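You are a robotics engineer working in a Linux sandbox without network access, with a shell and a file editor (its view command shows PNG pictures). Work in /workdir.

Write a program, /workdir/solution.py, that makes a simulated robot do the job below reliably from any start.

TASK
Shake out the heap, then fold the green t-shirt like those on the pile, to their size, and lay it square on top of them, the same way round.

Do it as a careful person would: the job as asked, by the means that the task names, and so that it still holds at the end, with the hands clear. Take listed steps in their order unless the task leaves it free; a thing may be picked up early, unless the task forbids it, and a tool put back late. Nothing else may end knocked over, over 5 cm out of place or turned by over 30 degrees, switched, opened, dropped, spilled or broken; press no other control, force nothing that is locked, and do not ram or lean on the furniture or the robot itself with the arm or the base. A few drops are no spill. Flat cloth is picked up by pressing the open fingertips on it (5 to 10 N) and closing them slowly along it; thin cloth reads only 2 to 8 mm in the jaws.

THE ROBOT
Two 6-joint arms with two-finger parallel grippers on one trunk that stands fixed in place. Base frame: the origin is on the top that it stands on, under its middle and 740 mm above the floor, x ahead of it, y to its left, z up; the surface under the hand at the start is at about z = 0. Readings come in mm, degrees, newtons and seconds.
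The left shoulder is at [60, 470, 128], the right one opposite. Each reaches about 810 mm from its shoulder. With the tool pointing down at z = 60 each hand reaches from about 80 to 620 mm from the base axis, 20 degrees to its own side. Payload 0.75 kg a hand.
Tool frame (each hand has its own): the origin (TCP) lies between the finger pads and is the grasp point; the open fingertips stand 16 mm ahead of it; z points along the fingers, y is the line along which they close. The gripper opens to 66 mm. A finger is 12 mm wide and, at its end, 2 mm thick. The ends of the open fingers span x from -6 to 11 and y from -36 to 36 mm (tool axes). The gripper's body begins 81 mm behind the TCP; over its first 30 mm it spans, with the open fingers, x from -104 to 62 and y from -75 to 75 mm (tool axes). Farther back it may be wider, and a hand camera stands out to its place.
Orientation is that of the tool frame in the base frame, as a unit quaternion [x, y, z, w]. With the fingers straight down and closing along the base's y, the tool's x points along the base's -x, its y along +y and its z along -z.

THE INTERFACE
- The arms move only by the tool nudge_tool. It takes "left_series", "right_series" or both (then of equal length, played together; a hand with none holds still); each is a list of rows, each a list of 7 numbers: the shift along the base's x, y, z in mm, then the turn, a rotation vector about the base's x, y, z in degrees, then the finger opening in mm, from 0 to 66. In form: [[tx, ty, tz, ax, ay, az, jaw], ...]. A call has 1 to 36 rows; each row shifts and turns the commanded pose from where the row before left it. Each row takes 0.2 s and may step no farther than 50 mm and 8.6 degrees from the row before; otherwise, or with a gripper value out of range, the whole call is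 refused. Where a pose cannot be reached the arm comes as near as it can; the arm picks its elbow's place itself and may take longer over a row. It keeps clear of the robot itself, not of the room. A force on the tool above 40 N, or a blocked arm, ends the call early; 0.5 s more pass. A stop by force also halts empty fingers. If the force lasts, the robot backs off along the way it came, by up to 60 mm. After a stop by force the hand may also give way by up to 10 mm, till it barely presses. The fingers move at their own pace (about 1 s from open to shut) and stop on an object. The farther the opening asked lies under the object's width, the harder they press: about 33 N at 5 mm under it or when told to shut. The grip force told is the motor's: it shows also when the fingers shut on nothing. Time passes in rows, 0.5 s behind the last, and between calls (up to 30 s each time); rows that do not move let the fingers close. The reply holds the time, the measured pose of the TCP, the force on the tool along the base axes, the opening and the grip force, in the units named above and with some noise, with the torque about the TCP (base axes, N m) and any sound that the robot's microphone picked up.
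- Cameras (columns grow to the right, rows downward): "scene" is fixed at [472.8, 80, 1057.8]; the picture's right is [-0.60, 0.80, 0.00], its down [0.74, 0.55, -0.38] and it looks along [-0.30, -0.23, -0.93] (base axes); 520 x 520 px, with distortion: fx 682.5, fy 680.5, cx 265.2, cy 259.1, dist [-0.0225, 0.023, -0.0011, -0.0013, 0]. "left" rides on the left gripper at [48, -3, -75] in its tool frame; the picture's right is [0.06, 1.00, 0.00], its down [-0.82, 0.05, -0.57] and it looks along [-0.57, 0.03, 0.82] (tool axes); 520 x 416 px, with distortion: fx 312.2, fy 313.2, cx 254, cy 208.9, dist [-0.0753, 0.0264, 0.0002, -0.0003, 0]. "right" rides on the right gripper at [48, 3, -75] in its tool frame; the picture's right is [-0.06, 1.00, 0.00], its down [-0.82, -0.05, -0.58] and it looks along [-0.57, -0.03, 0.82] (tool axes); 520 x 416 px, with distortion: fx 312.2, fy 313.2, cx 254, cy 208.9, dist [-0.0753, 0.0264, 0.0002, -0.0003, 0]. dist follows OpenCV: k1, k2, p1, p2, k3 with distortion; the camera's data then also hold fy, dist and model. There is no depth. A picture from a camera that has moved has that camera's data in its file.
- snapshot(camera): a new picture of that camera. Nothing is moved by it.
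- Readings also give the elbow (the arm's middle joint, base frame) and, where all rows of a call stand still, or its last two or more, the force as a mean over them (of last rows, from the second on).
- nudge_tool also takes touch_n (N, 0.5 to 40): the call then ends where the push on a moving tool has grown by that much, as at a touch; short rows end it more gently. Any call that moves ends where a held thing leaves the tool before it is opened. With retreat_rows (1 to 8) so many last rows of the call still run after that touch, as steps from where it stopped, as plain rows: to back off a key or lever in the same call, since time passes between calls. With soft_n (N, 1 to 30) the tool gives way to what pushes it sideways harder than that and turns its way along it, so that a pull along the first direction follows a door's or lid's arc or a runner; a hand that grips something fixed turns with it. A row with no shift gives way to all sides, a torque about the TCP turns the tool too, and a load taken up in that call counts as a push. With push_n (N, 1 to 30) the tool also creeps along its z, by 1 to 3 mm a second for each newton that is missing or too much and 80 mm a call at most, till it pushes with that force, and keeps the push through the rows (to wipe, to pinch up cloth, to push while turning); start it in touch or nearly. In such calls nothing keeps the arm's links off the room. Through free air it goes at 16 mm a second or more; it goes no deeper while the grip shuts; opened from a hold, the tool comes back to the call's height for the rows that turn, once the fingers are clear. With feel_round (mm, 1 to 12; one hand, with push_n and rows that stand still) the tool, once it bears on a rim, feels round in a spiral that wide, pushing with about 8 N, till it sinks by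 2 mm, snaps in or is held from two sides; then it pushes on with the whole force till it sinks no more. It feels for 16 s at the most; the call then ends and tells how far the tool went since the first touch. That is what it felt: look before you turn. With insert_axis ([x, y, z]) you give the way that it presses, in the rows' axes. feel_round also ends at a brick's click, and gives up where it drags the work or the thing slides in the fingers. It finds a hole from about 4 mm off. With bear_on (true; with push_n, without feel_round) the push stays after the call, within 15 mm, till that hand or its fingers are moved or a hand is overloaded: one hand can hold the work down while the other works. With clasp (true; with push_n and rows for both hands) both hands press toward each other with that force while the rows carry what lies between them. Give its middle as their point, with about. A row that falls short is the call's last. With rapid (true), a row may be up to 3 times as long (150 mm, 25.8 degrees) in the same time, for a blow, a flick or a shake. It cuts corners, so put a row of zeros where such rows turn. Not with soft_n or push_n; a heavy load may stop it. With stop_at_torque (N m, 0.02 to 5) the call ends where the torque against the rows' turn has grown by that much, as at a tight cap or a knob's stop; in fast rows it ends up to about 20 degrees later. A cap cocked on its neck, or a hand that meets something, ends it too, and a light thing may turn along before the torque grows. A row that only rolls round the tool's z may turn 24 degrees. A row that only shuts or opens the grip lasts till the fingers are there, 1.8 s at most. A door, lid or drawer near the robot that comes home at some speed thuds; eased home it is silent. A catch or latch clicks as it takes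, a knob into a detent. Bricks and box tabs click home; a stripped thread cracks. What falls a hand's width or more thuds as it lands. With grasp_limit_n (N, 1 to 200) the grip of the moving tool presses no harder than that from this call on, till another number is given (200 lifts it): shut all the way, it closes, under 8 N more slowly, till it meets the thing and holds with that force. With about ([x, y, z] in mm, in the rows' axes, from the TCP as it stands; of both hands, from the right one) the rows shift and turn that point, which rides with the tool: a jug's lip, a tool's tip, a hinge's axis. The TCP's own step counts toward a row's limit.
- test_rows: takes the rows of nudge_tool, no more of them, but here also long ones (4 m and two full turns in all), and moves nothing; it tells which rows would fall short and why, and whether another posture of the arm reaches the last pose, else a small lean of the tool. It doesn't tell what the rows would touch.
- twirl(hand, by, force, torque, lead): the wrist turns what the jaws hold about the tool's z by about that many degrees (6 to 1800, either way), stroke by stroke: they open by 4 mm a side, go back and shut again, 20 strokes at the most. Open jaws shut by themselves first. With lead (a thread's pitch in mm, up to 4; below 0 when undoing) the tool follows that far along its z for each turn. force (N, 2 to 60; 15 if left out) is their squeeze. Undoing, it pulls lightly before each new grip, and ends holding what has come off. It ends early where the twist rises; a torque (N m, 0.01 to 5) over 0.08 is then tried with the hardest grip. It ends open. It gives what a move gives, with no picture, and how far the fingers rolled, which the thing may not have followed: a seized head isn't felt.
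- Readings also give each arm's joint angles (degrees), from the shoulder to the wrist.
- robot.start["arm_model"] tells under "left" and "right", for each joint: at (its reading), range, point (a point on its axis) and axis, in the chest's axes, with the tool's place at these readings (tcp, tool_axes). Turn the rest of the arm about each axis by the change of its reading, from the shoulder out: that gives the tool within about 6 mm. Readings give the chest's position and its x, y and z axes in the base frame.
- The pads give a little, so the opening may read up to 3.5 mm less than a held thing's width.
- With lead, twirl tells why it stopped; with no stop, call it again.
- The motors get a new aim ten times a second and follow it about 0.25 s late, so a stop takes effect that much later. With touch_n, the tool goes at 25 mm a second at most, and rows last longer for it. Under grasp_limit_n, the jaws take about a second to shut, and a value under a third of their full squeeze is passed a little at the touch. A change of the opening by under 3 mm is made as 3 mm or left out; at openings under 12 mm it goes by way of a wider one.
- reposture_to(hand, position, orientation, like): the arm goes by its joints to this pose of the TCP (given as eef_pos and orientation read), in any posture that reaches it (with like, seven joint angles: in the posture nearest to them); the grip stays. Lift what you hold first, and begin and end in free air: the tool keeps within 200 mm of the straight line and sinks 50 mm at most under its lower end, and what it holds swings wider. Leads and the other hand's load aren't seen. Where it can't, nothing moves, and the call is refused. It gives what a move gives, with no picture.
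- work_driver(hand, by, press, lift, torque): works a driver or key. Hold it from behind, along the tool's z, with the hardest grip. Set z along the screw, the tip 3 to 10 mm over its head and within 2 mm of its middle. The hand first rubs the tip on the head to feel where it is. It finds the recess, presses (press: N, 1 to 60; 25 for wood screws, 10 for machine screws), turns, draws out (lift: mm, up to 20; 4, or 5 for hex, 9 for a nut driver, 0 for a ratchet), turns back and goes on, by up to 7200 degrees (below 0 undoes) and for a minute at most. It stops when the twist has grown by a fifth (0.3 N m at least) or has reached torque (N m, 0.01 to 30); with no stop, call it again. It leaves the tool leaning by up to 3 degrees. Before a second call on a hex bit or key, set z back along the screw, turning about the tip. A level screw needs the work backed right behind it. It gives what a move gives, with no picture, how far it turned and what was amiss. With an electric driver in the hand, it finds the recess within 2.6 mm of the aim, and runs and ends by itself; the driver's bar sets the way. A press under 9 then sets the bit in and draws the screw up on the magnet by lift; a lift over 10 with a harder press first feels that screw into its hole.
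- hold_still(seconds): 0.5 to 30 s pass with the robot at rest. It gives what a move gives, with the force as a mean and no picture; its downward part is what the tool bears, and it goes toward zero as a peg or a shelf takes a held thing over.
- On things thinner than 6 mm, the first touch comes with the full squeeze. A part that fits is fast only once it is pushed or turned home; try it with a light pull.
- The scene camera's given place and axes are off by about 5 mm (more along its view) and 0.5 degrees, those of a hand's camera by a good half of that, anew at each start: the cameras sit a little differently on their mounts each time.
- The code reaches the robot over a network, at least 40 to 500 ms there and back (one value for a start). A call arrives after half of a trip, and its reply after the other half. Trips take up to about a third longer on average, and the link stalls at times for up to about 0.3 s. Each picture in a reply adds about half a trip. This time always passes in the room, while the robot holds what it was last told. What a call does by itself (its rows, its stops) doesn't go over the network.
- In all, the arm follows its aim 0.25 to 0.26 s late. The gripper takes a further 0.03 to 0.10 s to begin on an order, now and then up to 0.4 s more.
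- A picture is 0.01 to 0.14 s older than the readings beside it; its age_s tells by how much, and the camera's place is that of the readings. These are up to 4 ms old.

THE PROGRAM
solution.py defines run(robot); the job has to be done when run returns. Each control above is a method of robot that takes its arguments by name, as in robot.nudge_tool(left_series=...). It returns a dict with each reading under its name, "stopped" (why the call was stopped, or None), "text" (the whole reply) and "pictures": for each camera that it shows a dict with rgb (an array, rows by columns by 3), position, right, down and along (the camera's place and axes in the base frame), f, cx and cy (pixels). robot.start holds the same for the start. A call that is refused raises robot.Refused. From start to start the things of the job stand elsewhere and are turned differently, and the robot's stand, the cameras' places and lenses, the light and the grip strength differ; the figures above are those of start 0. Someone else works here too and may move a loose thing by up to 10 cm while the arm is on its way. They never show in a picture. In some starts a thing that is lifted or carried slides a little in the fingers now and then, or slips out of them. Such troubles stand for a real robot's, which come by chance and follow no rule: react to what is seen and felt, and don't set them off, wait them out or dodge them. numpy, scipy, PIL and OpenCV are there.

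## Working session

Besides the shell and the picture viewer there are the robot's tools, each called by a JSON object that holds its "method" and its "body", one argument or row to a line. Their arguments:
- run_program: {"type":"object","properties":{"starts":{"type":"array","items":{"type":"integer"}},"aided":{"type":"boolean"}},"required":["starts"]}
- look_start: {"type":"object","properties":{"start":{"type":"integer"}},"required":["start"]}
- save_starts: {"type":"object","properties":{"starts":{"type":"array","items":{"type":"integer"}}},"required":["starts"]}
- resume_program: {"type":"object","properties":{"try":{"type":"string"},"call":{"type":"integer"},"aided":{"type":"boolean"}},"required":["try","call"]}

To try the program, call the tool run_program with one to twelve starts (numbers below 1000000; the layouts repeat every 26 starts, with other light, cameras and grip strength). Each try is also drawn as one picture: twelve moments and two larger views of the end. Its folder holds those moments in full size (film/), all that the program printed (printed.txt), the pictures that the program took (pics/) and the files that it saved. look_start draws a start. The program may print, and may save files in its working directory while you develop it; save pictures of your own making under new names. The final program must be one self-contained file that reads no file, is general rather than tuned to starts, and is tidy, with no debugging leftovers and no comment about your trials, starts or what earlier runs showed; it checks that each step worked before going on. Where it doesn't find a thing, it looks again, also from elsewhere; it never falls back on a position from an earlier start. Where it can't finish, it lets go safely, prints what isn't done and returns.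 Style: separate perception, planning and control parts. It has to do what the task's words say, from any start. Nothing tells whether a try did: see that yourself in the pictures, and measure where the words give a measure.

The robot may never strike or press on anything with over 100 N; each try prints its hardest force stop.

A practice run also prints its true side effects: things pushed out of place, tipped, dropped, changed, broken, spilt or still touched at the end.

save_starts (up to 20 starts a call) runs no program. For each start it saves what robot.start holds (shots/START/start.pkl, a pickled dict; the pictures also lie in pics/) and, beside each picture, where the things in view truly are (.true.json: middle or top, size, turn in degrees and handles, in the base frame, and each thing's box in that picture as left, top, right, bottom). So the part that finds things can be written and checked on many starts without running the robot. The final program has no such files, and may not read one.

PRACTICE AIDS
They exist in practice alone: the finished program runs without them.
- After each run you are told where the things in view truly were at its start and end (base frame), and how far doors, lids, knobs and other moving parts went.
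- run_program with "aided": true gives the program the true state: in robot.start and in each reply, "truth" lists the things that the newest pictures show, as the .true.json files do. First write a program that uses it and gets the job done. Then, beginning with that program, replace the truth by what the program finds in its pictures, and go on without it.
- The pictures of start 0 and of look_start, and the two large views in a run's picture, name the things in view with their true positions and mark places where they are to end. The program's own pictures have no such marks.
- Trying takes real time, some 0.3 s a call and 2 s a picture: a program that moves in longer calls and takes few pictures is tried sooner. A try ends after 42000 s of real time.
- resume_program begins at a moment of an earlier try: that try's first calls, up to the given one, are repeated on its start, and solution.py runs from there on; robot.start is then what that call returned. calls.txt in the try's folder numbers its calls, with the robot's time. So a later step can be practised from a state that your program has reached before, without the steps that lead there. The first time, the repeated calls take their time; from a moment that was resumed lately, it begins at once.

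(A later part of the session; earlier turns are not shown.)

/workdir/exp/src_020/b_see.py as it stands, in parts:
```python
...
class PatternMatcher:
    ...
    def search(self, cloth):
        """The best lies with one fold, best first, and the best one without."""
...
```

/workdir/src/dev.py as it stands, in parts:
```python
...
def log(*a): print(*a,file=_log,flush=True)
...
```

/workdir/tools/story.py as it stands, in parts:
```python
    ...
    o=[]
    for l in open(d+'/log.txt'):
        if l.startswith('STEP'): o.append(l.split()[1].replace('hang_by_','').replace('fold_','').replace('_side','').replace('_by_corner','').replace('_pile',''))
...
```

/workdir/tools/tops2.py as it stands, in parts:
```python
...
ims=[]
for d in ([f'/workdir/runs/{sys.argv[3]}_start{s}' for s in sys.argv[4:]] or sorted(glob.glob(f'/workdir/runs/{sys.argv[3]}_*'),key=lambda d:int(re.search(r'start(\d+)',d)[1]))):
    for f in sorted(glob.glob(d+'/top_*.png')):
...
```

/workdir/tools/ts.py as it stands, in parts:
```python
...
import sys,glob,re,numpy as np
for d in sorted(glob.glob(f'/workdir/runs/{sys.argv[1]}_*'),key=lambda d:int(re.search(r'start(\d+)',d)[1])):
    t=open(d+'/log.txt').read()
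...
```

View /workdir/view/b.png

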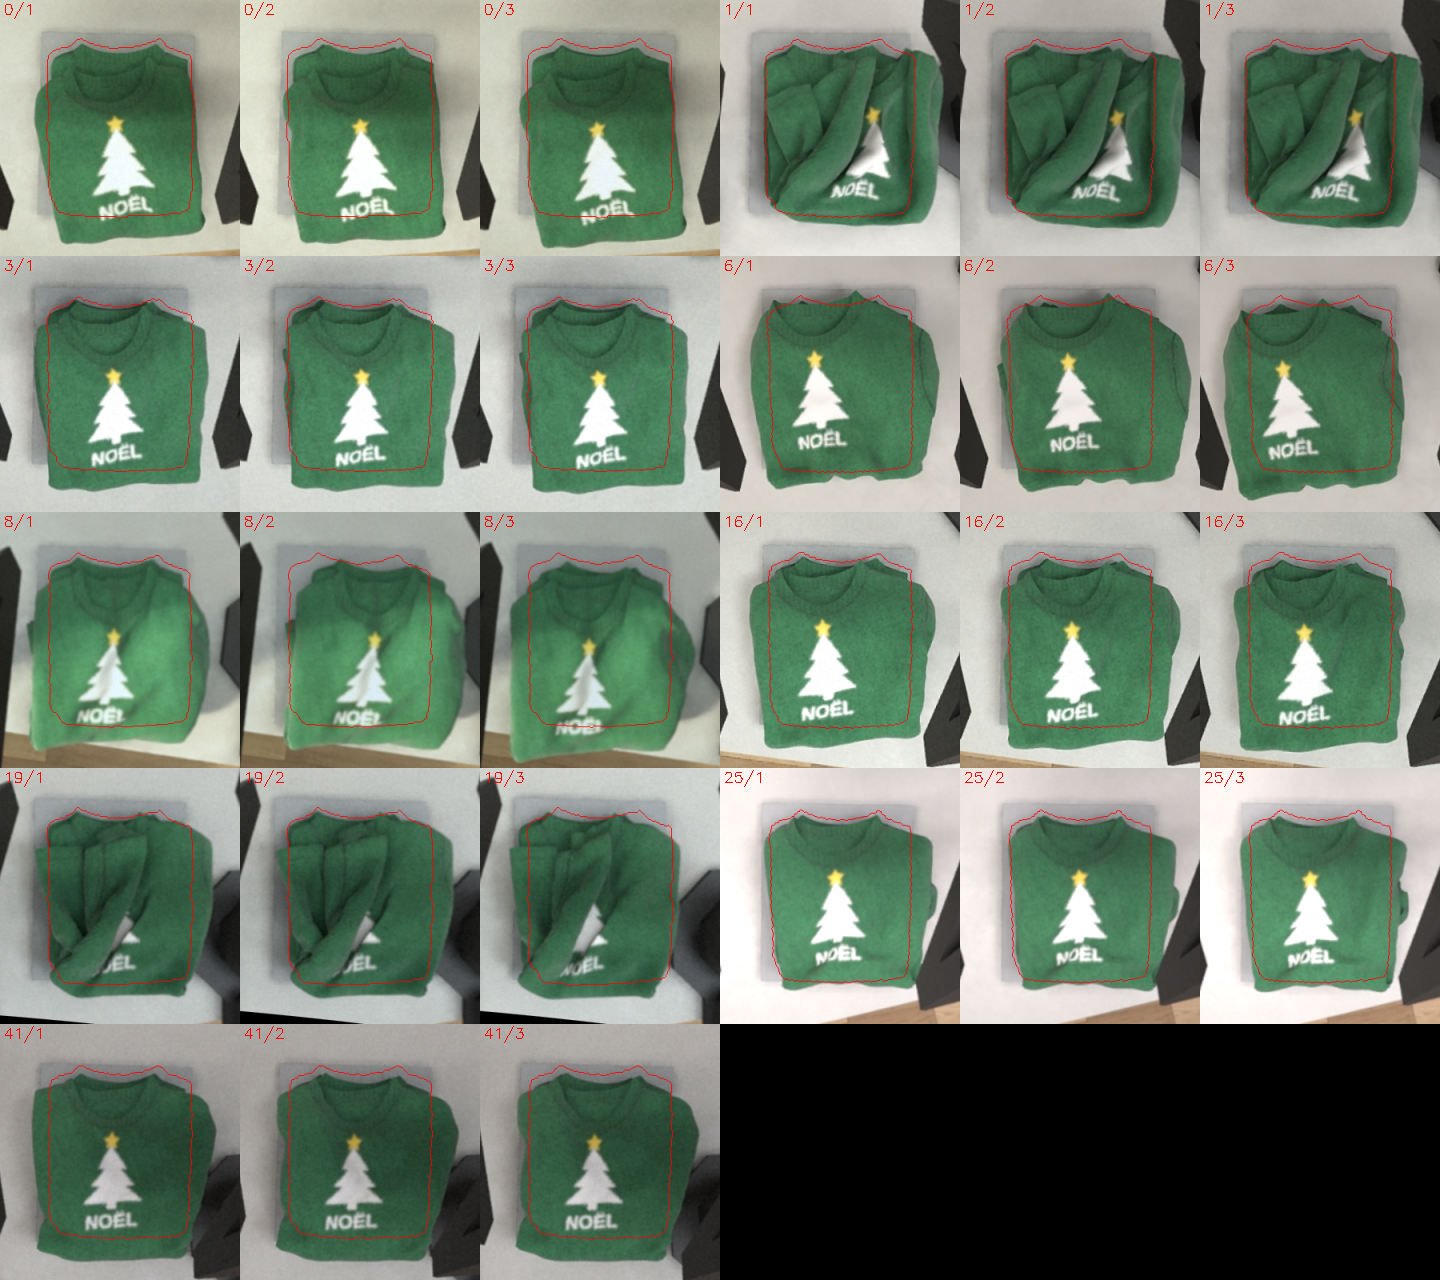

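```bash
cd /workdir/tools && cat > score.py <<'E'
"""score.py run [all]: true corners of the shirt in the frame of the pile's top shirt, at each look at the pile"""
import sys,glob,re,json,numpy as np
for d in sorted(glob.glob(f'/workdir/runs/{sys.argv[1]}_*'),key=lambda d:int(re.search(r'start(\d+)',d)[1])):
    t=open(d+'/log.txt').read(); M=list(re.finditer(r'TOP #\d+ pile \((\[.*?\]), (-?[\d.]+)\)\n.*own (\[.*\]) neck (\[.*?\]) open ([\d.]+) top ([\d.]+) corners (\[.*\]) sides (.*)\n\s*seen (.*)',t))
    for m in M if len(sys.argv)>2 else M[:1]+M[1:][-1:]:
        c=np.array(eval(m[1])); a=np.radians(float(m[2])); R=np.array([[np.cos(a),np.sin(a)],[-np.sin(a),np.cos(a)]]); L=lambda s:np.round((np.array(eval(s))[...,:2]-c)@R.T).astype(int).tolist()
        K=sorted(L(m[7]),key=lambda p:(p[0]>-20,p[1]))
        print(' '.join(map(str,(d.split('start')[1],K,'hem',L(m[3])[:2],'neck',L(m[4]),'top',m[6][:-2],m[9]))).replace(', ',','))
E
python score.py 021; grep -h -E "CROSS" ../runs/021_start{0,1,3,6,8,16,19,25,41}/log.txt; grep "PILE close" ../runs/021_start{0,1,3,6,8,16,19,25,41}/log.txt | cut -c18- | sed 's/log.txt:PILE close//'
```

```text
0 [[-127,-97],[-141,76],[72,-74],[57,92]] hem [[31,74],[20,-39]] neck [64,13] top 94 over [-8,14] [31,9] fill 0.89 star [6,6]
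0 [[-129,-95],[-141,78],[72,-76],[55,92]] hem [[35,69],[20,-39]] neck [65,12] top 94 over [-10,8] [35,11] fill 0.90 star [-1,4]
1 [[-112,-101],[-89,84],[96,-99],[40,90]] hem [[45,64],[61,-95]] neck [75,-54] top 105 over [-9,1] [10,28] fill 0.90 star [16,-41]
1 [[-112,-100],[-89,84],[96,-97],[40,91]] hem [[44,66],[61,-94]] neck [76,-52] top 105 over [-9,0] [12,29] fill 0.90 star [13,-44]
3 [[-119,-99],[-126,89],[70,-106],[74,102]] hem [[51,84],[47,-65]] neck [78,19] top 87 over [-4,15] [23,17] fill 0.87 star [10,8]
3 [[-120,-98],[-124,90],[66,-106],[74,101]] hem [[52,81],[47,-61]] neck [79,16] top 88 over [-6,8] [25,16] fill 0.88 star [8,2]
6 [[-112,-98],[-125,89],[62,-112],[112,88]] hem [[45,103],[5,-75]] neck [103,34] top 92 over [5,19] [18,30] fill 0.85 star [31,32]
6 [[-112,-100],[-125,90],[60,-110],[112,88]] hem [[47,102],[5,-75]] neck [102,34] top 91 over [-5,27] [32,12] fill 0.88 star [19,46]
8 [[-136,-78],[-144,111],[30,-126],[63,110]] hem [[33,95],[8,-76]] neck [79,10] top 78 over [-8,24] [28,19] fill 0.85 star [4,8]
8 [[-137,-77],[-144,113],[28,-129],[62,113]] hem [[31,96],[8,-69]] neck [78,12] top 78 over [-13,23] [42,26] fill 0.82 star [-9,14]
16 [[-117,-99],[-135,92],[69,-102],[68,113]] hem [[54,65],[60,-88]] neck [82,26] top 86 over [-7,22] [23,27] fill 0.84 star [15,22]
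16 [[-116,-100],[-133,93],[68,-98],[67,109]] hem [[57,56],[60,-83]] neck [81,24] top 89 over [-10,17] [29,12] fill 0.88 star [9,20]
19 [[-109,-73],[-102,91],[71,-126],[63,108]] hem [[63,51],[9,-97]] neck [78,17] top 103 over [-8,13] [14,23] fill 0.86 star None
19 [[-111,-74],[-108,92],[66,-124],[65,104]] hem [[66,45],[8,-95]] neck [88,12] top 103 over [-8,21] [16,6] fill 0.88 star None
25 [[-107,-98],[-112,74],[70,-113],[80,95]] hem [[79,41],[32,-96]] neck [93,6] top 89 over [-9,4] [7,23] fill 0.84 star [24,6]
25 [[-107,-100],[-113,76],[69,-111],[79,94]] hem [[79,42],[31,-95]] neck [93,6] top 88 over [-10,9] [10,19] fill 0.84 star [22,13]
41 [[-127,-87],[-121,103],[63,-105],[75,108]] hem [[45,55],[22,-79]] neck [81,13] top 86 over [-12,19] [27,26] fill 0.87 star [15,11]
41 [[-127,-88],[-121,103],[64,-104],[70,108]] hem [[45,53],[22,-78]] neck [81,14] top 88 over [-11,13] [26,30] fill 0.86 star [13,7]
CROSS [221, -95] 88.9 [44, -54] box [436, 193] star [-155, 2]
CROSS [221, -97] 88.9 [44, -54] box [437, 193] star [-153, 2]
CROSS [259, 156] 91.7 [44, -55] box [427, 197] star [-153, 4]
CROSS [227, -87] 89.3 [59, -51] box [432, 204] star [-154, -6]
CROSS [227, -93] 89.3 [59, -51] box [432, 204] star [-148, -6]
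CROSS [238, -117] 83.2 [45, -50] box [431, 214] star [-151, -28]
CROSS [238, -117] 83.2 [45, -50] box [431, 214] star [-151, -28]
CROSS [238, -117] 83.2 [45, -50] box [431, 215] star [-151, -28]
CROSS [263, 153] 90.6 [59, -52] box [439, 198] star [-147, -16]
CROSS [237, -96] 87.1 [57, -52] box [433, 210] star [-151, -16]
CROSS [237, -97] 87.1 [57, -52] box [434, 209] star [-150, -16]
CROSS [272, 154] 93.0 [44, -38] box [434, 187] star [-152, -5]
CROSS [219, -113] 91.8 [58, -38] box [434, 192] star [-148, -15]
CROSS [219, -114] 91.8 [58, -38] box [434, 192] star [-147, -15]
CROSS [259, 124] 91.9 [65, -60] box [436, 205] star [-146, -11]
0/ [380, 293] -166.6 true ([375, 288], -170.0)
0/ [379, 289] -167.5 true ([375, 288], -170.0)
0/ [384, 240] 178.8 true ([378, 240], 177.0)
1/ [93, -251] -11.1 true ([80, -240], -10.0)
1/ [92, -251] -10.1 true ([80, -240], -10.0)
3/ [340, 312] -172.7 true ([341, 308], -172.0)
3/ [338, 311] -174.8 true ([341, 308], -172.0)
3/ [336, 277] 177.6 true ([339, 273], 177.0)
6/ [289, 271] -156.3 true ([288, 268], -158.0)
6/ [288, 272] -156.8 true ([288, 268], -158.0)
6/ [292, 258] -160.8 true ([292, 253], -163.0)
6/ [296, 242] -165.7 true ([296, 239], -167.0)
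8/ [26, -206] 3.2 true ([32, -204], 8.0)
8/ [25, -205] 3.9 true ([32, -204], 8.0)
16/ [322, 291] -164.5 true ([322, 291], -165.0)
16/ [319, 292] -163.4 true ([322, 291], -165.0)
16/ [325, 258] -172.9 true ([327, 258], -174.0)
19/ [130, -236] -1.3 true ([133, -251], -1.0)
19/ [130, -236] -1.5 true ([133, -251], -1.0)
25/ [371, 316] -174.1 true ([372, 315], -175.0)
25/ [368, 316] -173.7 true ([372, 315], -175.0)
25/ [366, 254] 168.7 true ([369, 251], 168.0)
41/ [166, -264] -4.8 true ([167, -267], -4.0)
41/ [166, -264] -4.9 true ([167, -267], -4.0)
```

```bash
cd /workdir/runs; sed -n '/STEP fold_second/,$p' 021_start10/log.txt | cut -c1-220 | head -16; for s in 13 22; do echo == $s; sed -n '/STEP fold_first/,/STEP recover/p' 021_start$s/log.txt | grep -v "plan cost" | head -14 | cut -c1-200; done
```

```text
STEP fold_second_side
     ! left hand out of reach, approached as far as the arm can: row 36 (row 36: joint 4, 6 at its end (1 is at the shoulder); short by 5.0 mm and 5.0 degrees)
     ! left hand out of reach, approached as far as the arm can: row 1 (row 1: joint 4, 6 at its end (1 is at the shoulder); short by 10.0 mm and 7.0 degrees)
     ! left hand out of reach, approached as far as the arm can: row 1 (row 1: joint 4, 6 at its end (1 is at the shoulder); short by 10.0 mm and 7.0 degrees)
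     ! left hand out of reach, approached as far as the arm can: row 1 (row 1: joint 4, 6 at its end (1 is at the shoulder); short by 9.0 mm and 7.0 degrees)
     ! left hand out of reach, approached as far as the arm can: row 1 (row 1: joint 4, 6 at its end (1 is at the shoulder); short by 8.0 mm and 6.0 degrees)
     ! left hand out of reach, approached as far as the arm can: row 1 (row 1: joint 4, 6 at its end (1 is at the shoulder); short by 8.0 mm and 6.0 degrees)
     ! left hand out of reach, approached as far as the arm can: row 1 (row 1: joint 4, 6 at its end (1 is at the shoulder); short by 8.0 mm and 6.0 degrees)
     ! left hand out of reach, approached as far as the arm can: row 1 (row 1: joint 4, 6 at its end (1 is at the shoulder); short by 7.0 mm and 6.0 degrees)
SETBACK in travel : a pose was out of reach
STEP recover
     ! left hand out of reach, approached as far as the arm can: row 1 (row 1: joint 4, 6 at its end (1 is at the shoulder); short by 7.0 mm and 6.0 degrees)
     ! left hand out of reach, approached as far as the arm can: row 1 (row 1: joint 4, 6 at its end (1 is at the shoulder); short by 6.0 mm and 6.0 degrees)
     ! left hand out of reach, approached as far as the arm can: row 1 (row 1: joint 4, 6 at its end (1 is at the shoulder); short by 6.0 mm and 6.0 degrees)
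     ! left hand out of reach, approached as far as the arm can: row 1 (row 1: joint 4, 6 at its end (1 is at the shoulder); short by 6.0 mm and 6.0 degrees)
     ! left hand out of reach, approached as far as the arm can: row 1 (row 1: joint 4, 6 at its end (1 is at the shoulder); short by 6.0 mm and 6.0 degrees)
== 13
STEP fold_first_side
PLAN_HANG ([142, -88], 180.0, 0)
  offset #33 [156, 43] [-9, 15] exp [0, 0] agree 0.99 [131, -56, 2]
  offset #34 [288, 29] [-4, 9] exp [-4, 3] agree 0.97 [131, -56, 2]
settle #36 t62.6 w862 | r [161,30,10] c[169,27,10,-3,0,0] F[-1,4,13] w40.0 | l [295,20,-2] c[299,21,8,1,0,-44] F[-8,9,2] w39.7
press #37 t63.6 w891 | r [161,30,10] c[169,27,10,-3,0,0] F[-1,3,10] w39.7 | l [295,20,-2] c[299,21,8,1,0,-44] F[8,-8,7] w39.7
  shut #38 t69.2 w1119 | r [165,30,10] c[169,27,10,-3,0,0] F[0,2,9] w4.9 | l [293,20,-3] c[299,21,8,1,0,-44] F[1,3,10] w3.8
     ! stopped in row 14 (left hand): the held thing left the tool; the commanded pose is now the measured one
SETBACK in play : stopped in row 14 (left hand): the held thing left the tool; the commanded pose is now the measured one
STEP recover
STEP fold_first_side
PLAN_HANG ([142, -88], 180.0, 0)
  offset #99 [144, 38] [-8, 22] exp [0, 14] agree 0.99 [117, -64, 7]
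  offset #100 [310, 22] [-4, 9] exp [-4, 2] agree 0.92 [117, -64, 7]
== 22
STEP fold_first_side
PLAN_HANG ([145, -88], 180.0, 0)
  offset #34 [156, 29] [0, -10] exp [-9, -6] agree 0.81 [137, -71, 3]
  offset #35 [304, -9] [-4, -9] exp [-9, -10] agree 0.98 [137, -71, 3]
settle #36 t81.5 w1004 | r [155,41,8] c[155,39,10,0,0,11] F[0,1,8] w39.8 | l [314,0,4] c[312,1,9,12,0,-33] F[3,-1,6] w40.0
press #37 t82.9 w1065 | r [155,41,8] c[155,39,10,0,0,11] F[0,1,8] w39.8 | l [314,0,4] c[312,1,9,12,0,-33] F[6,-5,11] w40.0
  shut #38 t88.8 w1356 | r [156,41,7] c[155,39,10,0,0,11] F[0,-4,9] w4.2 | l [313,-1,3] c[312,1,9,12,0,-33] F[1,1,10] w4.2
     ! stopped in row 15 (left hand): the held thing left the tool; the commanded pose is now the measured one
SETBACK in play : stopped in row 15 (left hand): the held thing left the tool; the commanded pose is now the measured one
STEP recover
```

```bash
cd /workdir/runs; for s in 1 19 8 41 0 3 25; do echo == $s $(ls 021_start$s/film | tr '\n' ' ' | sed 's/[0-9]*_//g;s/s.png//g'); sed -n '/PLAN_STACKING/,/TOP/p' 021_start$s/log.txt | grep -E "shut|carry" | sed -n '1p;2p;4p;5p;7p' | sed 's/F\[[^]]*\]//g;s/ w[0-9]* |/ |/'; done; sed -n '/STEP fold_first/,/STEP fold_second/p' 021_start10/log.txt | cut -c1-200 | tail -12
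```

```text
== 1 0 14 31 55 67 87 106 124 148 183 215 229
  shut #81 t173.5 | r [239,146,9] c[228,140,12,32,0,33]  w6.8 | l [331,158,7] c[332,156,12,2,0,-22]  w7.9
carry #82 t179.4 | r [223,-316,326] c[217,-322,329,110,12,11]  w3.6 | l [236,-217,308] c[236,-217,327,80,-48,-55]  w7.2
carry #84 t181.1 | r [213,-322,298] c[208,-325,300,110,12,11]  w3.6 | l [233,-219,287] c[229,-213,321,80,-48,-55]  w7.2
carry #85 t183.3 | r [128,-305,198] c[124,-309,198,110,24,-11]  w3.6 | l [141,-196,212] c[144,-196,224,35,-48,-55]  w7.2
carry #87 t186.1 | r [-7,-285,72] c[-17,-288,74,110,-12,-22]  w3.6 | l [13,-177,75] c[9,-179,84,35,-12,-55]  w7.6
== 19 0 14 31 53 69 88 102 125 143 175 209 223
  shut #68 t164.8 | r [206,158,12] c[206,153,12,18,0,33]  w7.4 | l [302,146,4] c[304,145,12,3,0,-22]  w7.0
carry #69 t170.8 | r [270,-280,320] c[265,-287,331,103,12,11]  w6.7 | l [270,-195,302] c[267,-197,325,73,-48,-55]  w6.6
carry #71 t173.0 | r [261,-288,301] c[258,-294,310,103,12,11]  w6.7 | l [263,-200,284] c[261,-197,311,73,-48,-55]  w6.6
carry #72 t175.2 | r [173,-282,200] c[172,-291,207,103,12,-11]  w6.7 | l [180,-192,207] c[176,-192,220,43,-60,-66]  w6.6
carry #74 t178.6 | r [35,-283,76] c[31,-289,80,103,-24,-22]  w6.6 | l [43,-191,69] c[25,-193,78,43,-24,-66]  w6.7
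== 8 0 14 29 50 62 82 101 118 139 165 205 228
  shut #68 t159.3 | r [207,157,7] c[199,154,12,31,0,22]  w4.8 | l [319,156,12] c[323,159,11,-179,0,44]  w6.2
carry #69 t165.2 | r [171,-253,325] c[168,-258,328,124,12,11]  w4.6 | l [158,-138,316] c[160,-140,332,-101,0,55]  w5.8
carry #71 t167.4 | r [163,-259,297] c[159,-260,300,124,12,0]  w4.6 | l [156,-140,302] c[157,-140,317,-101,-12,55]  w5.8
carry #72 t169.3 | r [79,-265,197] c[74,-266,197,124,12,-22]  w4.6 | l [72,-144,198] c[71,-146,213,-101,-48,44]  w5.5
carry #74 t172.5 | r [-61,-275,72] c[-68,-274,72,124,0,-22]  w4.6 | l [-62,-159,74] c[-75,-156,86,-101,-48,33]  w5.5
== 41 0 20 45 65 78 102 124 148 177 202 251 267
  shut #79 t202.2 | l [321,128,9] c[318,127,12,2,0,-22]  w7.3 | r [191,130,5] c[188,124,12,17,0,22]  w6.6
carry #80 t208.6 | l [313,-213,309] c[309,-212,329,70,-60,-44]  w6.6 | r [298,-339,319] c[298,-344,326,100,12,22]  w5.0
carry #82 t211.0 | l [306,-211,297] c[298,-206,329,70,-60,-44]  w6.6 | r [295,-343,295] c[291,-351,303,100,12,22]  w5.0
carry #83 t212.9 | l [218,-200,195] c[211,-199,226,70,-36,-44]  w6.6 | r [206,-341,197] c[205,-344,201,100,24,22]  w5.0
carry #85 t216.7 | l [75,-189,73] c[75,-196,83,70,0,-44]  w6.6 | r [65,-325,71] c[63,-330,72,100,48,22]  w5.0
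== 0 0 16 34 56 71 90 112 132 150 175 225 251
  shut #87 t181.7 | l [182,-97,9] c[182,-93,13,-1,0,11]  w6.5 | r [292,-97,8] c[292,-96,12,-1,0,-33]  w6.5
carry #88 t187.6 | l [254,286,321] c[250,291,329,-91,-12,11]  w6.1 | r [245,185,307] c[248,185,329,-91,24,-55]  w6.5
carry #90 t189.4 | l [253,293,298] c[251,294,306,-91,-12,11]  w6.1 | r [253,188,287] c[258,181,315,-91,24,-55]  w6.5
carry #91 t191.2 | l [333,288,197] c[338,291,204,-91,-12,11]  w6.1 | r [338,177,211] c[343,177,224,-91,24,-55]  w6.5
carry #93 t194.0 | l [483,288,73] c[487,291,83,-91,-12,11]  w6.1 | r [479,184,76] c[488,180,95,-91,24,-66]  w6.5
== 3 0 13 33 52 73 90 114 135 162 186 236 249
  shut #82 t179.9 | l [172,-85,4] c[168,-81,13,-1,0,11]  w6.3 | r [284,-97,4] c[288,-97,12,-1,0,-33]  w6.6
carry #83 t186.4 | l [206,343,319] c[201,346,325,-77,-24,11]  w6.3 | r [194,229,303] c[196,228,325,-92,24,-66]  w6.3
carry #85 t188.6 | l [205,347,296] c[199,350,299,-77,-24,11]  w6.3 | r [198,230,296] c[204,226,317,-92,12,-66]  w6.3
carry #86 t190.6 | l [290,342,196] c[285,346,195,-77,-12,11]  w6.3 | r [285,222,197] c[292,221,212,-92,0,-66]  w6.3
carry #88 t194.1 | l [432,335,69] c[435,340,76,-77,-12,11]  w6.3 | r [424,221,74] c[439,217,92,-92,24,-66]  w6.3
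== 25 0 12 30 48 63 80 101 114 140 164 208 221
  shut #79 t157.7 | l [165,-99,3] c[159,-98,13,-13,0,11]  w6.7 | r [255,-102,6] c[257,-105,12,2,0,-33]  w7.0
carry #80 t164.3 | l [248,340,320] c[242,342,325,-116,-12,11]  w6.0 | r [224,241,305] c[222,240,327,-86,36,-66]  w6.5
carry #82 t165.9 | l [245,341,294] c[241,344,298,-116,-12,11]  w6.0 | r [224,242,290] c[224,234,326,-86,36,-66]  w6.5
carry #83 t167.7 | l [325,323,191] c[327,327,195,-116,-12,11]  w6.0 | r [310,216,209] c[310,214,224,-86,24,-66]  w6.5
carry #85 t170.4 | l [470,297,68] c[474,299,76,-116,-12,11]  w6.0 | r [445,198,75] c[454,197,92,-86,24,-66]  w6.5
  plan cost 47.5 cpu 2.9 ('r', [156, 2, 0, 0, 11], [152, -273, 90, 24, 22]) ('l', [282, 4, 1, 0, -22], [152, 97, 60, -12, -22])
  plan cost 56.3 cpu 3.1 ('r', [156, 2, 0, 0, 11], [102, -273, 75, -24, 0]) ('l', [282, 4, 16, 0, -44], [102, 97, 75, 12, -22])
  offset #27 [156, 2] [-15, -2] exp [-12, -6] agree 1.00 [131, -66, 2]
  offset #28 [282, 4] [-12, -2] exp [-4, 3] agree 1.00 [131, -66, 2]
settle #29 t57.8 w841 | r [167,4,5] c[170,3,10,0,0,11] F[0,1,3] w39.8 | l [297,5,9] c[299,7,8,16,0,-44] F[-1,2,8] w39.6
press #30 t58.8 w868 | r [168,5,3] c[170,3,10,0,0,11] F[-1,0,8] w40.0 | l [297,4,9] c[299,7,8,16,0,-44] F[3,-2,10] w39.6
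  shut #31 t64.3 w1050 | r [171,5,3] c[170,3,10,0,0,11] F[-1,2,9] w3.7 | l [297,2,7] c[299,7,8,16,0,-44] F[6,-6,10] w3.0
carry #32 t68.1 w1180 | r [288,-268,388] c[285,-273,396,90,0,22] F[0,1,-4] w3.5 | l [288,90,386] c[285,97,400,75,-12,-44] F[5,-5,5] w2.8
shake #33 t69.6 w1228 | l [284,96,389] c[285,97,400,75,-12,-44] F[-5,4,-6] w2.8 | r [285,-271,391] c[285,-273,396,90,0,22] F[-3,-2,-7] w3.5
carry #34 t75.1 w1404 | r [146,-272,15] c[145,-273,13,90,24,22] F[1,1,2] w3.5 | l [144,96,12] c[145,97,17,90,-36,-33] F[0,0,2] w2.8
let_go #36 t77.8 w1470 | r [117,-289,83] c[122,-287,86,90,36,22] F[-2,0,-4] w15.4 | l [126,115,78] c[124,112,90,90,-48,-33] F[1,0,-3] w14.7
STEP fold_second_side
```

```bash
cd /workdir && wc -l src/*.py && cat src/a_base.py && cat src/e_task.py
```

```text
   98 src/a_base.py
  290 src/b_see.py
  277 src/c_plan.py
  168 src/c_ways.py
  169 src/d_move.py
   94 src/dev.py
  428 src/e_task.py
 1524 total
"""Shakes out a t-shirt, folds it like those on the pile and lays it on top of them.

Lengths are in mm and angles in degrees, in the robot's base frame.
"""
import copy
import itertools
import re
from contextlib import suppress
from dataclasses import dataclass, replace

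import cv2
import numpy as np
from scipy.ndimage import map_coordinates
from scipy.optimize import least_squares
from scipy.spatial.transform import Rotation

HANDS = ("left", "right")
SIDE = {"left": 1, "right": -1}

# The flat shirt, from the star on its print: ahead to the collar's tips, aside to those, and out to a sleeve's tip.
COLLAR_AHEAD, COLLAR_ASIDE, SLEEVE_OUT = 82, 54, 232
HEM_WIDTH, BODY_WIDTH, DIAGONAL = 304, 310, 500
PILE_TOP = 50.0


class Setback(Exception):
    """A step did not work; the job goes on from a new look."""


class GiveUp(Exception):
    """The job cannot be finished."""


# ----------------------------------------------------------------------------- geometry

def norm(v):
    return np.linalg.norm(v, axis=-1)


def unit(v):
    return np.asarray(v, float) / max(norm(v), 1e-9)


def direction(angle):
    return np.stack([np.cos(np.radians(angle)), np.sin(np.radians(angle))], -1)


def heading(v):
    return np.degrees(np.arctan2(v[1], v[0]))


def wrap(angle):
    return (angle + 180) % 360 - 180


def at(xy, z):
    """Points on the table's plan, given a height."""
    xy = np.asarray(xy, float)[..., :2]
    return np.concatenate([xy, np.broadcast_to(z, xy.shape[:-1])[..., None]], -1)


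class Frame:
    """Plane coordinates: along an axis, and to the left of it."""

    def __init__(self, origin, angle):
        self.origin, self.angle = np.asarray(origin, float), float(angle)
        self.along, self.across = self.axes = direction(np.array([angle, angle + 90]))

    def world(self, local):
        return self.origin + np.asarray(local, float) @ self.axes

    def local(self, world):
        return (np.asarray(world, float) - self.origin) @ self.axes.T

    def moved(self, shift, turn=0.0):
        other = copy.copy(self)
        Frame.__init__(other, self.origin + shift, self.angle + turn)
        return other


class Box(Frame):
    """The smallest rectangle round some points; its axis is the one nearest to the given angle."""

    def __init__(self, points, angle):
        found = cv2.minAreaRect(np.asarray(points, np.float32))[2]
        super().__init__((0, 0), angle + (found - angle + 45) % 90 - 45)
        local = self.local(points)
        self.origin, self.size = self.world((local.min(0) + local.max(0)) / 2), np.ptp(local, axis=0)

    def corners(self, margin=0):
        return self.world(np.array([(1, 1), (-1, 1), (-1, -1), (1, -1)]) * (self.size / 2 + margin))


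    def grid(self, margin=0, count=7):
        """Points spread evenly over the rectangle."""
        steps = np.linspace(-1, 1, count)
        return self.world(np.array(list(itertools.product(steps, steps))) * (self.size / 2 + margin))


# ----------------------------------------------------------------------------- looking

def ring(centre, radius, height):
    return at(centre + np.vstack([share * radius * direction(np.arange(0, 360, 22.5)) for share in (1, 0.6)]), height)


@dataclass
class Sighting:
    """The top of the pile as one hand saw it from above."""

    hand: str
    pose: np.ndarray
    top: Cloth
    box: Box


class Eyes:
    """Finds the pile and the shirt, moving a hand's camera where the scene camera does not suffice."""

    LOOKOUTS = [(300, 270), (300, -270), (130, 250), (130, -250), (300, 0)]

    def __init__(self, hands, planner):
        self.hands, self.planner = hands, planner
        self.offsets = {hand: [] for hand in HANDS}
        self.sighting = None

    def from_above(self, points):
        """Brings a hand's camera over these points; returns that hand."""
        views = {hand: self.planner.viewpoint(hand, points) for hand in HANDS}
        hand = min(views, key=lambda h: views[h][0])
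        if views[hand][0] >= FORBIDDEN:
            raise Setback("no hand can look there")
        self.hands.rest(**{hand: views[hand][1]})
        return hand

    def likely_piles(self):
        """Places where the pile may be: where it was last, then wherever green cloth with a print shows."""
        def pictures():
            self.hands.rest()
            yield from map(self.hands.camera, ("scene",) + HANDS)
            for place in self.LOOKOUTS:
                yield self.hands.camera(self.from_above(ring(np.array(place), 130, PILE_TOP)))

        if self.planner.pile is not None:
            yield at(self.planner.pile.grid(30), PILE_TOP)
        for camera in pictures():
            view = TopView(camera, PILE_TOP)
            for cloth in (Cloth(view, green) for green in regions(view.green, 8000)):
                if area(cloth.print) > 1800:
                    yield ring(cloth.centre, 130, PILE_TOP)

    def sight_pile(self, points):
        """The best of a few looks at the pile from above these points; None if it is not there."""
        best, fewest = None, 300
        for attempt in range(4):
            hand, middle = self.from_above(points), points.mean(0)[:2]
            view = TopView(self.hands.camera(hand), PILE_TOP - 12)
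            found = [Cloth(view, green) for green in regions(view.green, 12000)]
            top = min((c for c in found if area(c.print) > 1800), key=lambda c: norm(c.centre - middle), default=None)
            if top is None:
                break
            points = ring(top.centre, 140, PILE_TOP)
            if top.star is not None:
                box = Box(top.outline, heading(top.upward()))
                faults = len(top.hidden) + 3 * max(0, norm(box.origin - middle) - 35)
                if faults < fewest and area(top.mask) > 0.75 * box.size.prod() and box.size.max() < 300:
                    best, fewest = Sighting(hand, self.hands.aim[hand], top, box), faults
                points = at(box.grid(20 + 10 * attempt), PILE_TOP)
            if fewest < 20:
                break
        return best

    def find_pile(self):
        """The pile's box, placed where the nearer hand finds its print from close above."""
        for sighting in filter(None, map(self.sight_pile, self.likely_piles())):
            hand, place = HANDS[int(sighting.box.origin[1] < 0)], sighting.top.star
            for _ in range(3):
                self.hands.rest(**{hand: self.planner.hover(hand, at(place, PILE_TOP + 50))})
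                view = TopView(self.hands.camera(hand), PILE_TOP)
                star = find_star(view, view.seen & (norm(MAP_POINTS - place) < 90))
                if star is not None and norm(star - place) < 20:
                    self.sighting = sighting
                    return sighting.box.moved(star - sighting.top.star)
                place = sighting.top.centre if star is None else star
        raise GiveUp("the pile was not found")

    def top_of_pile(self):
        """What lies on the pile now, seen from where the bare pile was last seen."""
        hand, box = self.sighting.hand, self.sighting.box
        self.hands.rest(**{hand: self.sighting.pose})
        view = TopView(self.hands.camera(hand), PILE_TOP + 15)
        found = [Cloth(view, green) for green in regions(view.green, 12000)]
        if not found:
            raise Setback("the pile is not where it was seen")
        return min(found, key=lambda cloth: norm(cloth.centre - box.origin))

    def table_view(self, camera, height):
        """A top view with the pile blanked out."""
        view, corners = TopView(camera, height), self.planner.pile.corners(PILE_MARGIN)
        eye, level = camera.position[:2], camera.position[2]
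        shadow = np.vstack([corners, eye + (corners - eye) * (level - height) / (level - PILE_TOP)])
        blank = region_of(cv2.convexHull(shadow.astype(np.float32))[:, 0])
        view.green &= ~blank
        view.seen &= ~blank
        return view

    def find_shirt(self, height):
        """The shirt as it lies on the table; None if it is not there."""
        self.hands.rest()
        view, pile = self.table_view(self.hands.camera("scene"), height), self.planner.pile
        for extra_looks, place in enumerate(self.LOOKOUTS[::-1] + [None]):
            found = regions(view.green, 9000)
            if found:
                shirt = Cloth(view, found[0])
                hidden = shirt.hidden[(abs(pile.local(shirt.hidden)) > pile.size / 2 + 22).any(1)]
                if len(hidden) < 40 or extra_looks >= 3:
                    return shirt
                place = hidden[np.argmin(norm(hidden - hidden.mean(0)))]
            if place is None:
                return None
            with suppress(Setback):
                hand = self.from_above(ring(np.array(place), 110, height))
                camera = self.hands.camera(hand)
                register(camera, self.hands.pose(hand)[:3], view, place)
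                view.fill_from(self.table_view(camera, height))

    def usual_offset(self, hand):
        """Where the scene camera has things, less where this hand has found them so far."""
        return np.median(self.offsets[hand][-3:], axis=0) if self.offsets[hand] else np.zeros(2)

    def offset(self, hand, view, focus):
        """Where the view has the cloth under this hand, less where the hand finds it."""
        offset, agreement = local_offset(self.hands.camera(hand), view, focus, self.usual_offset(hand))
        if agreement > AGREEMENT:
            self.offsets[hand].append(offset)
            return offset
        now = self.table_view(self.hands.camera("scene"), view.height)
        if area(now.green & view.seen & ~grow(view.green, 8)) > 600:
            raise Setback("the cloth is not where it was seen")
        return self.usual_offset(hand)


# ----------------------------------------------------------------------------- the job

AGREEMENT = 0.55
PUSH_JAW, GLIDE = 50, 1
HEM_SPARE, SHOULDER_SPARE, TUCK_SPARE = 4, 4, 0
ATTEMPTS = 4


def stages(ways, which):
    return {hand: way[which] for hand, way in ways.items()}


class Job:
    def __init__(self, robot):
        self.planner = Planner(robot.start)
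        self.hands = Hands(robot, self.planner)
        self.eyes = Eyes(self.hands, self.planner)
        self.lifted = False     # whether the shirt has left the heap that it was found in
        self.pile_home = None   # where the pile belongs, while it is slid aside

    @property
    def pile_side(self):
        return int(np.sign(self.planner.pile.origin[1]))

    @property
    def pile_hand(self):
        return HANDS[self.pile_side < 0]

    def room(self, x):
        """How far the table is free toward the pile's side, at this distance ahead."""
        points = self.planner.pile.grid(count=25)
        return np.min(self.pile_side * points[:, 1] + np.maximum(abs(points[:, 0] - x) - 70, 0))

    def cheapest(self, alternatives):
        lowest, best = FORBIDDEN, None
        for holds in alternatives:
            if sum(hold.price for hold in holds.values()) < lowest:
                cost, ways = self.planner.carry(holds)
                if cost < lowest:
                    lowest, best = cost, (ways, holds)
        if best is None:
            raise Setback("the shirt lies out of reach")
        return best

    def take(self, view, alternatives, anchored=False):
        """Pinches the cloth by the cheapest of some holds; returns the hands' poses from there on.

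        The ways follow the cloth as the hands find it; anchored ones keep their planned ends.
        """
        ways, holds = self.cheapest(alternatives)
        self.hands.rest(**stages(ways, 0))
        self.hands.move({hand: shifted(way[1], -self.eyes.usual_offset(hand)) for hand, way in ways.items()})
        for hand, way in ways.items() if view else ():
            share = np.clip(np.linspace(1.5, -1.5, len(way)), 0, 1)[:, None] if anchored else 1
            way[:, :2] -= share * self.eyes.offset(hand, view, way[1, :2])
        self.hands.pinch(stages(ways, 2), holds)
        self.lifted = True
        for hand, way in ways.items():
            way[:, 2] += 0.8 * np.clip(self.hands.pose(hand)[2] - way[2, 2] - 1, -10, 10)
        return stages(ways, slice(3, None))

    def put(self, ways, steered=()):
        """Carries the cloth to the end of the ways and lets go; the last poses may be steered in parts of given lengths."""
        marks = -2 - sum(steered) + np.cumsum([0, *steered])
        self.hands.carry(stages(ways, slice(marks[0])))
        self.hands.steer(ways, [slice(min(first, last - 1), last) for first, last in zip(marks, marks[1:])])
        self.hands.let_go({hand: way[-2:] + self.hands.aim[hand] - way[-3] for hand, way in ways.items()})

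    def shake_and_put(self, ways, count, shakes):
        """Carries the cloth up, shakes it, and lays it down along so many last points of its track."""
        self.hands.carry(stages(ways, slice(-count - 2)), step=44)
        self.hands.shake(shakes)
        self.put(stages(ways, slice(-count - 2, None)))

    def hang(self, shirt, grips, goal, hang):
        self.shake_and_put(self.take(shirt.view, plan_hang(grips, goal, hang), anchored=True), len(hang.way), hang.shakes)

    # Shaking out

    def lanes(self, hand, grip):
        """Ways for one hand to lay the shirt out across the table, away from the pile."""
        x, side = 260, self.pile_side
        return [plan_drag(hand, replace(grip, price=grip.price + (540 - start - end) / 2),
                          np.array([x, side * start]), np.array([x, -side * end]))
                for end in (410, 220, 150) for start in (min(130, self.room(x) - 50), 40)]

    def drag_out(self, view, grips):
        alternatives = [lane for grip in grips for hand in HANDS for lane in self.lanes(hand, grip)]
        alternatives.sort(key=lambda holds: sum(hold.price for hold in holds.values()))
        self.shake_and_put(self.take(view, alternatives, anchored=True), len(DRAG_WAY) - 1, 2)

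    def drag_by_corner(self, shirt):
        """Lays the shirt out by a corner that sticks out, best one on the pile's side, where the last drag began."""
        def merit(tip):
            return norm(tip[0] - shirt.centre) + 60 * tip[1] + 0.3 * self.pile_side * tip[0][1]

        tips = sorted(shirt.tips() + [(point, 0) for point in shirt.diagonal()], key=merit, reverse=True)
        self.drag_out(shirt.view, [replace(tip_grip(shirt, tip[0]), price=merit(tips[0]) - merit(tip)) for tip in tips[:6]])

    def hang_by_diagonal(self, shirt):
        """Lays the shirt out from its two farthest corners, so that what lay underneath comes to lie on top."""
        left, right = shirt.diagonal()
        bulk_ahead = Frame(right, heading(left - right)).local(shirt.centre)[1] < -60
        x = 420 if bulk_ahead else 140
        goal = Frame((x, self.pile_side * min(-40, self.room(x) - 275, self.room(280) - 240)), 0 if bulk_ahead else 180)
        self.hang(shirt, [tip_grip(shirt, tip) for tip in (left, right)], goal, line_hang(min(norm(left - right), DIAGONAL)))

    def hang_by_sleeves(self, shirt, tips, collar_ahead, higher):
        x = 275 if collar_ahead else 225
        goal = Frame((x, self.pile_side * np.clip(self.room(x) - 262, -120, -60)), 0 if collar_ahead else 180)
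        self.hang(shirt, [tip_grip(shirt, tip) for tip in tips], goal, spread_hang(higher))

    def take_off_pile(self):
        box, bare = self.eyes.sighting.box, self.eyes.sighting.top.view
        top = self.eyes.top_of_pile()
        added = top.mask & top.view.green & bare.seen & ~grow(bare.green, 4)
        if area(added) < 1500:
            raise GiveUp("the shirt was not found")
        pile = self.planner.pile
        place = pile.world(np.clip(box.local(MAP_POINTS[added].mean(0)), -60, 60))
        self.drag_out(None, [Hold(at([place], PILE_TOP + 5), pile.angle, unit(pile.origin - place))])

    def spread(self):
        """Shakes the shirt out until it lies face up; returns it with frames on its hem and its collar."""
        done = []
        for _ in range(14):
            shirt = self.eyes.find_shirt(4)
            try:
                if shirt is None:
                    done = []
                    self.take_off_pile()
                elif not self.lifted and len(done) < 3:
                    done.append("heap")
                    self.hang_by_sleeves(shirt, shirt.diagonal(), self.planner.pile.along[0] > 0, 0)
                elif (sleeves := shirt.sleeve_tips()) and (ends := shirt.ends()):
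                    return shirt, *ends
                elif sleeves and done.count("sleeves") < 3:
                    done.append("sleeves")
                    collar_ahead = wrap(heading(sleeves[0] - sleeves[1]) - heading(shirt.upward())) > 0
                    self.hang_by_sleeves(shirt, sleeves, collar_ahead, 10 * (done.count("sleeves") - ("heap" not in done)))
                elif (norm(np.subtract(*shirt.diagonal())) > DIAGONAL - 45 or done == ["drag"] * 2) and done.count("diagonal") < 2:
                    done.append("diagonal")
                    self.hang_by_diagonal(shirt)
                else:
                    done = ["drag"] * (1 + (done == ["drag"]))
                    self.drag_by_corner(shirt)
            except Setback:
                self.recover()
        raise GiveUp("the shirt could not be spread out")

    def recover(self):
        """Lays out on the table whatever a hand still holds, and gets the hands clear."""
        holding = sorted(filter(self.hands.holds, HANDS), key=lambda hand: hand == self.pile_hand)
        if holding and self.hands.aim[holding[0]][2] > PILE_TOP:
            hand = holding[0]
            with suppress(Setback):
                self.hands.get_clear([other for other in HANDS if other != hand])
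                ways = self.cheapest(self.lanes(hand, Hold(at([(260, 100 * SIDE[hand])], 150), 0, None)))[0]
                self.hands.rest(**stages(ways, -len(DRAG_WAY) - 2))
                self.shake_and_put(stages(ways, slice(-len(DRAG_WAY) - 2, None)), len(DRAG_WAY) - 1, 2)
        self.hands.get_clear()

    # Folding

    def fold_first_side(self, shirt, hem, collar):
        """Folds one side under, and lays the shirt across the table with its collar to the right."""
        pile = self.planner.pile
        half = pile.size[1] / 2
        grips = [line_grip(shirt.end(hem, -half - HEM_SPARE, -1), hem.along),
                 line_grip(shirt.end(collar, -half - SHOULDER_SPARE, 1), -collar.along)]
        room = np.clip((self.pile_side * pile.corners()[:, 1]).min() - 50, 90, 115)
        goal = Frame((255 - 20 * self.pile_side - half, self.pile_side * (room - 215) + 12), 180)
        self.hang(shirt, grips, goal, line_hang(LINE_LENGTH))

    def folded_so_far(self, height, least, most, fill):
        """The shirt, if it lies straight across the table, face up and with a width between these."""
        shirt = self.eyes.find_shirt(height)
        if shirt is not None and shirt.star is not None and area(shirt.print) > 1800 and shirt.upward()[1] < -0.8:
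            edge = shirt.long_edge(-90, -1)
            length, width = np.ptp(edge.local(shirt.outline), axis=0)
            if 385 < length < 465 and least < width < most and area(shirt.mask) > fill * length * width:
                return shirt, edge
        raise Setback("a side did not fold straight")

    def fold_second_side(self):
        shirt, edge = self.folded_so_far(6, 270, 365, 0.68)
        half = self.planner.pile.size[1] / 2
        corner = edge.local(shirt.extreme(unit(edge.across - 1.3 * edge.along)))[1]
        collar = shirt.collar(edge.angle)
        centres = corner - HEM_WIDTH / 2, edge.local(collar.origin)[1] if collar else edge.local(shirt.star)[1] - 8
        grips = [line_grip(shirt.end(edge, 0.7 * centre + 0.3 * (half + spare) + half + spare + TUCK_SPARE, way), -way * edge.along)
                 for centre, spare, way in zip(centres, (HEM_SPARE, SHOULDER_SPARE), (-1, 1))]
        self.put(self.take(shirt.view, plan_tuck(grips, edge.across)), steered=(2,))

    # Stacking

    def touching_pile(self, plan):
        """The pile hand's poses for a plan that is meant to touch the pile; the hand goes to hover over its start."""
        hand, pile, self.planner.pile = self.pile_hand, self.planner.pile, None
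        try:
            way = self.cheapest(plan)[0][hand]
        finally:
            self.planner.pile = pile
        self.hands.rest(**{hand: way[0]})
        self.hands.move({hand: way[1]})
        return way[2:]

    def push_pile(self, distance, turn):
        hand, pile = self.pile_hand, self.planner.pile
        way = self.touching_pile(plan_push(hand, pile, distance, turn))
        self.hands.touch({hand: way[0]}, {hand: PUSH_JAW})
        self.pile_home = self.pile_home or pile
        self.hands.move({hand: way[:-2] + self.hands.aim[hand] - way[0]}, step=7, push_n=GLIDE)
        self.planner.pile = slid(pile, distance, turn)
        self.hands.ease([hand])
        self.hands.move({hand: np.vstack([way[-2:], shifted(way[-1], (0, 0, 50))])})

    def push_needed(self, fold):
        """How the pile has to slide and turn for the hand from the other side to reach over it."""
        pile = self.planner.pile
        way = -self.pile_side * np.sign(pile.across[1])
        most = np.clip(way * wrap(pile.angle - 180 * (pile.along[0] < 0)) + 14, 0, 28)
        try:
            for distance in [0, *range(30, 166, 15)]:
                turn = -way * min(0.3 * distance, most)
                self.planner.pile = slid(pile, way * max(distance - 22, 0), turn)
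                with suppress(Setback):
                    self.cheapest(plan_stacking(*fold, self.planner.pile))
                    return way * distance, turn
        finally:
            self.planner.pile = pile
        raise Setback("the pile is out of reach")

    def stack(self):
        for _ in range(4):
            self.planner.pile = pile = self.eyes.find_pile()
            strip = self.folded_so_far(10, pile.size[1] - 25, pile.size[1] + 40, 0.82)[0]
            fold = cross_fold(strip, pile)
            distance, turn = self.push_needed(fold)
            if not distance:
                return self.put(self.take(strip.view, plan_stacking(*fold, pile), anchored=True), steered=(1, 0, 3, 3, 1))
            self.push_pile(distance, turn)
        raise GiveUp("the pile could not be brought within reach")

    def pat(self, place, inward):
        way = self.touching_pile(plan_pat(self.pile_hand, self.planner.pile, place, inward))
        self.hands.move({self.pile_hand: way[:-2]}, step=12)
        self.hands.settle({self.pile_hand: way[-3]})
        self.hands.move({self.pile_hand: way[-2:]}, step=20)

    def square_up(self):
        pile = self.planner.pile
        self.eyes.top_of_pile()
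        for side in (1, -1):
            with suppress(Setback):
                self.pat((45, side * pile.size[1] / 2), np.array([0, -side]))
            self.eyes.top_of_pile()

    def restore_pile(self):
        if self.pile_home is not None:
            pile = self.planner.pile
            self.push_pile(pile.local(self.pile_home.origin)[1], wrap(self.pile_home.angle - pile.angle))

    def do(self):
        self.hands.get_clear()
        self.planner.pile = self.eyes.find_pile()
        for _ in range(ATTEMPTS):
            try:
                self.fold_first_side(*self.spread())
                self.fold_second_side()
                self.stack()
                return self.square_up()
            except Setback as setback:
                print("Starting over:", setback)
                self.recover()
        raise GiveUp("the shirt does not lie neatly folded on the pile")


def run(robot):
    job = Job(robot)
    for step in (job.do, job.hands.get_clear, job.restore_pile, job.hands.get_clear, job.hands.rest):
        try:
            step()
        except (GiveUp, Setback, robot.Refused) as reason:
            print("Not done:", reason)
```

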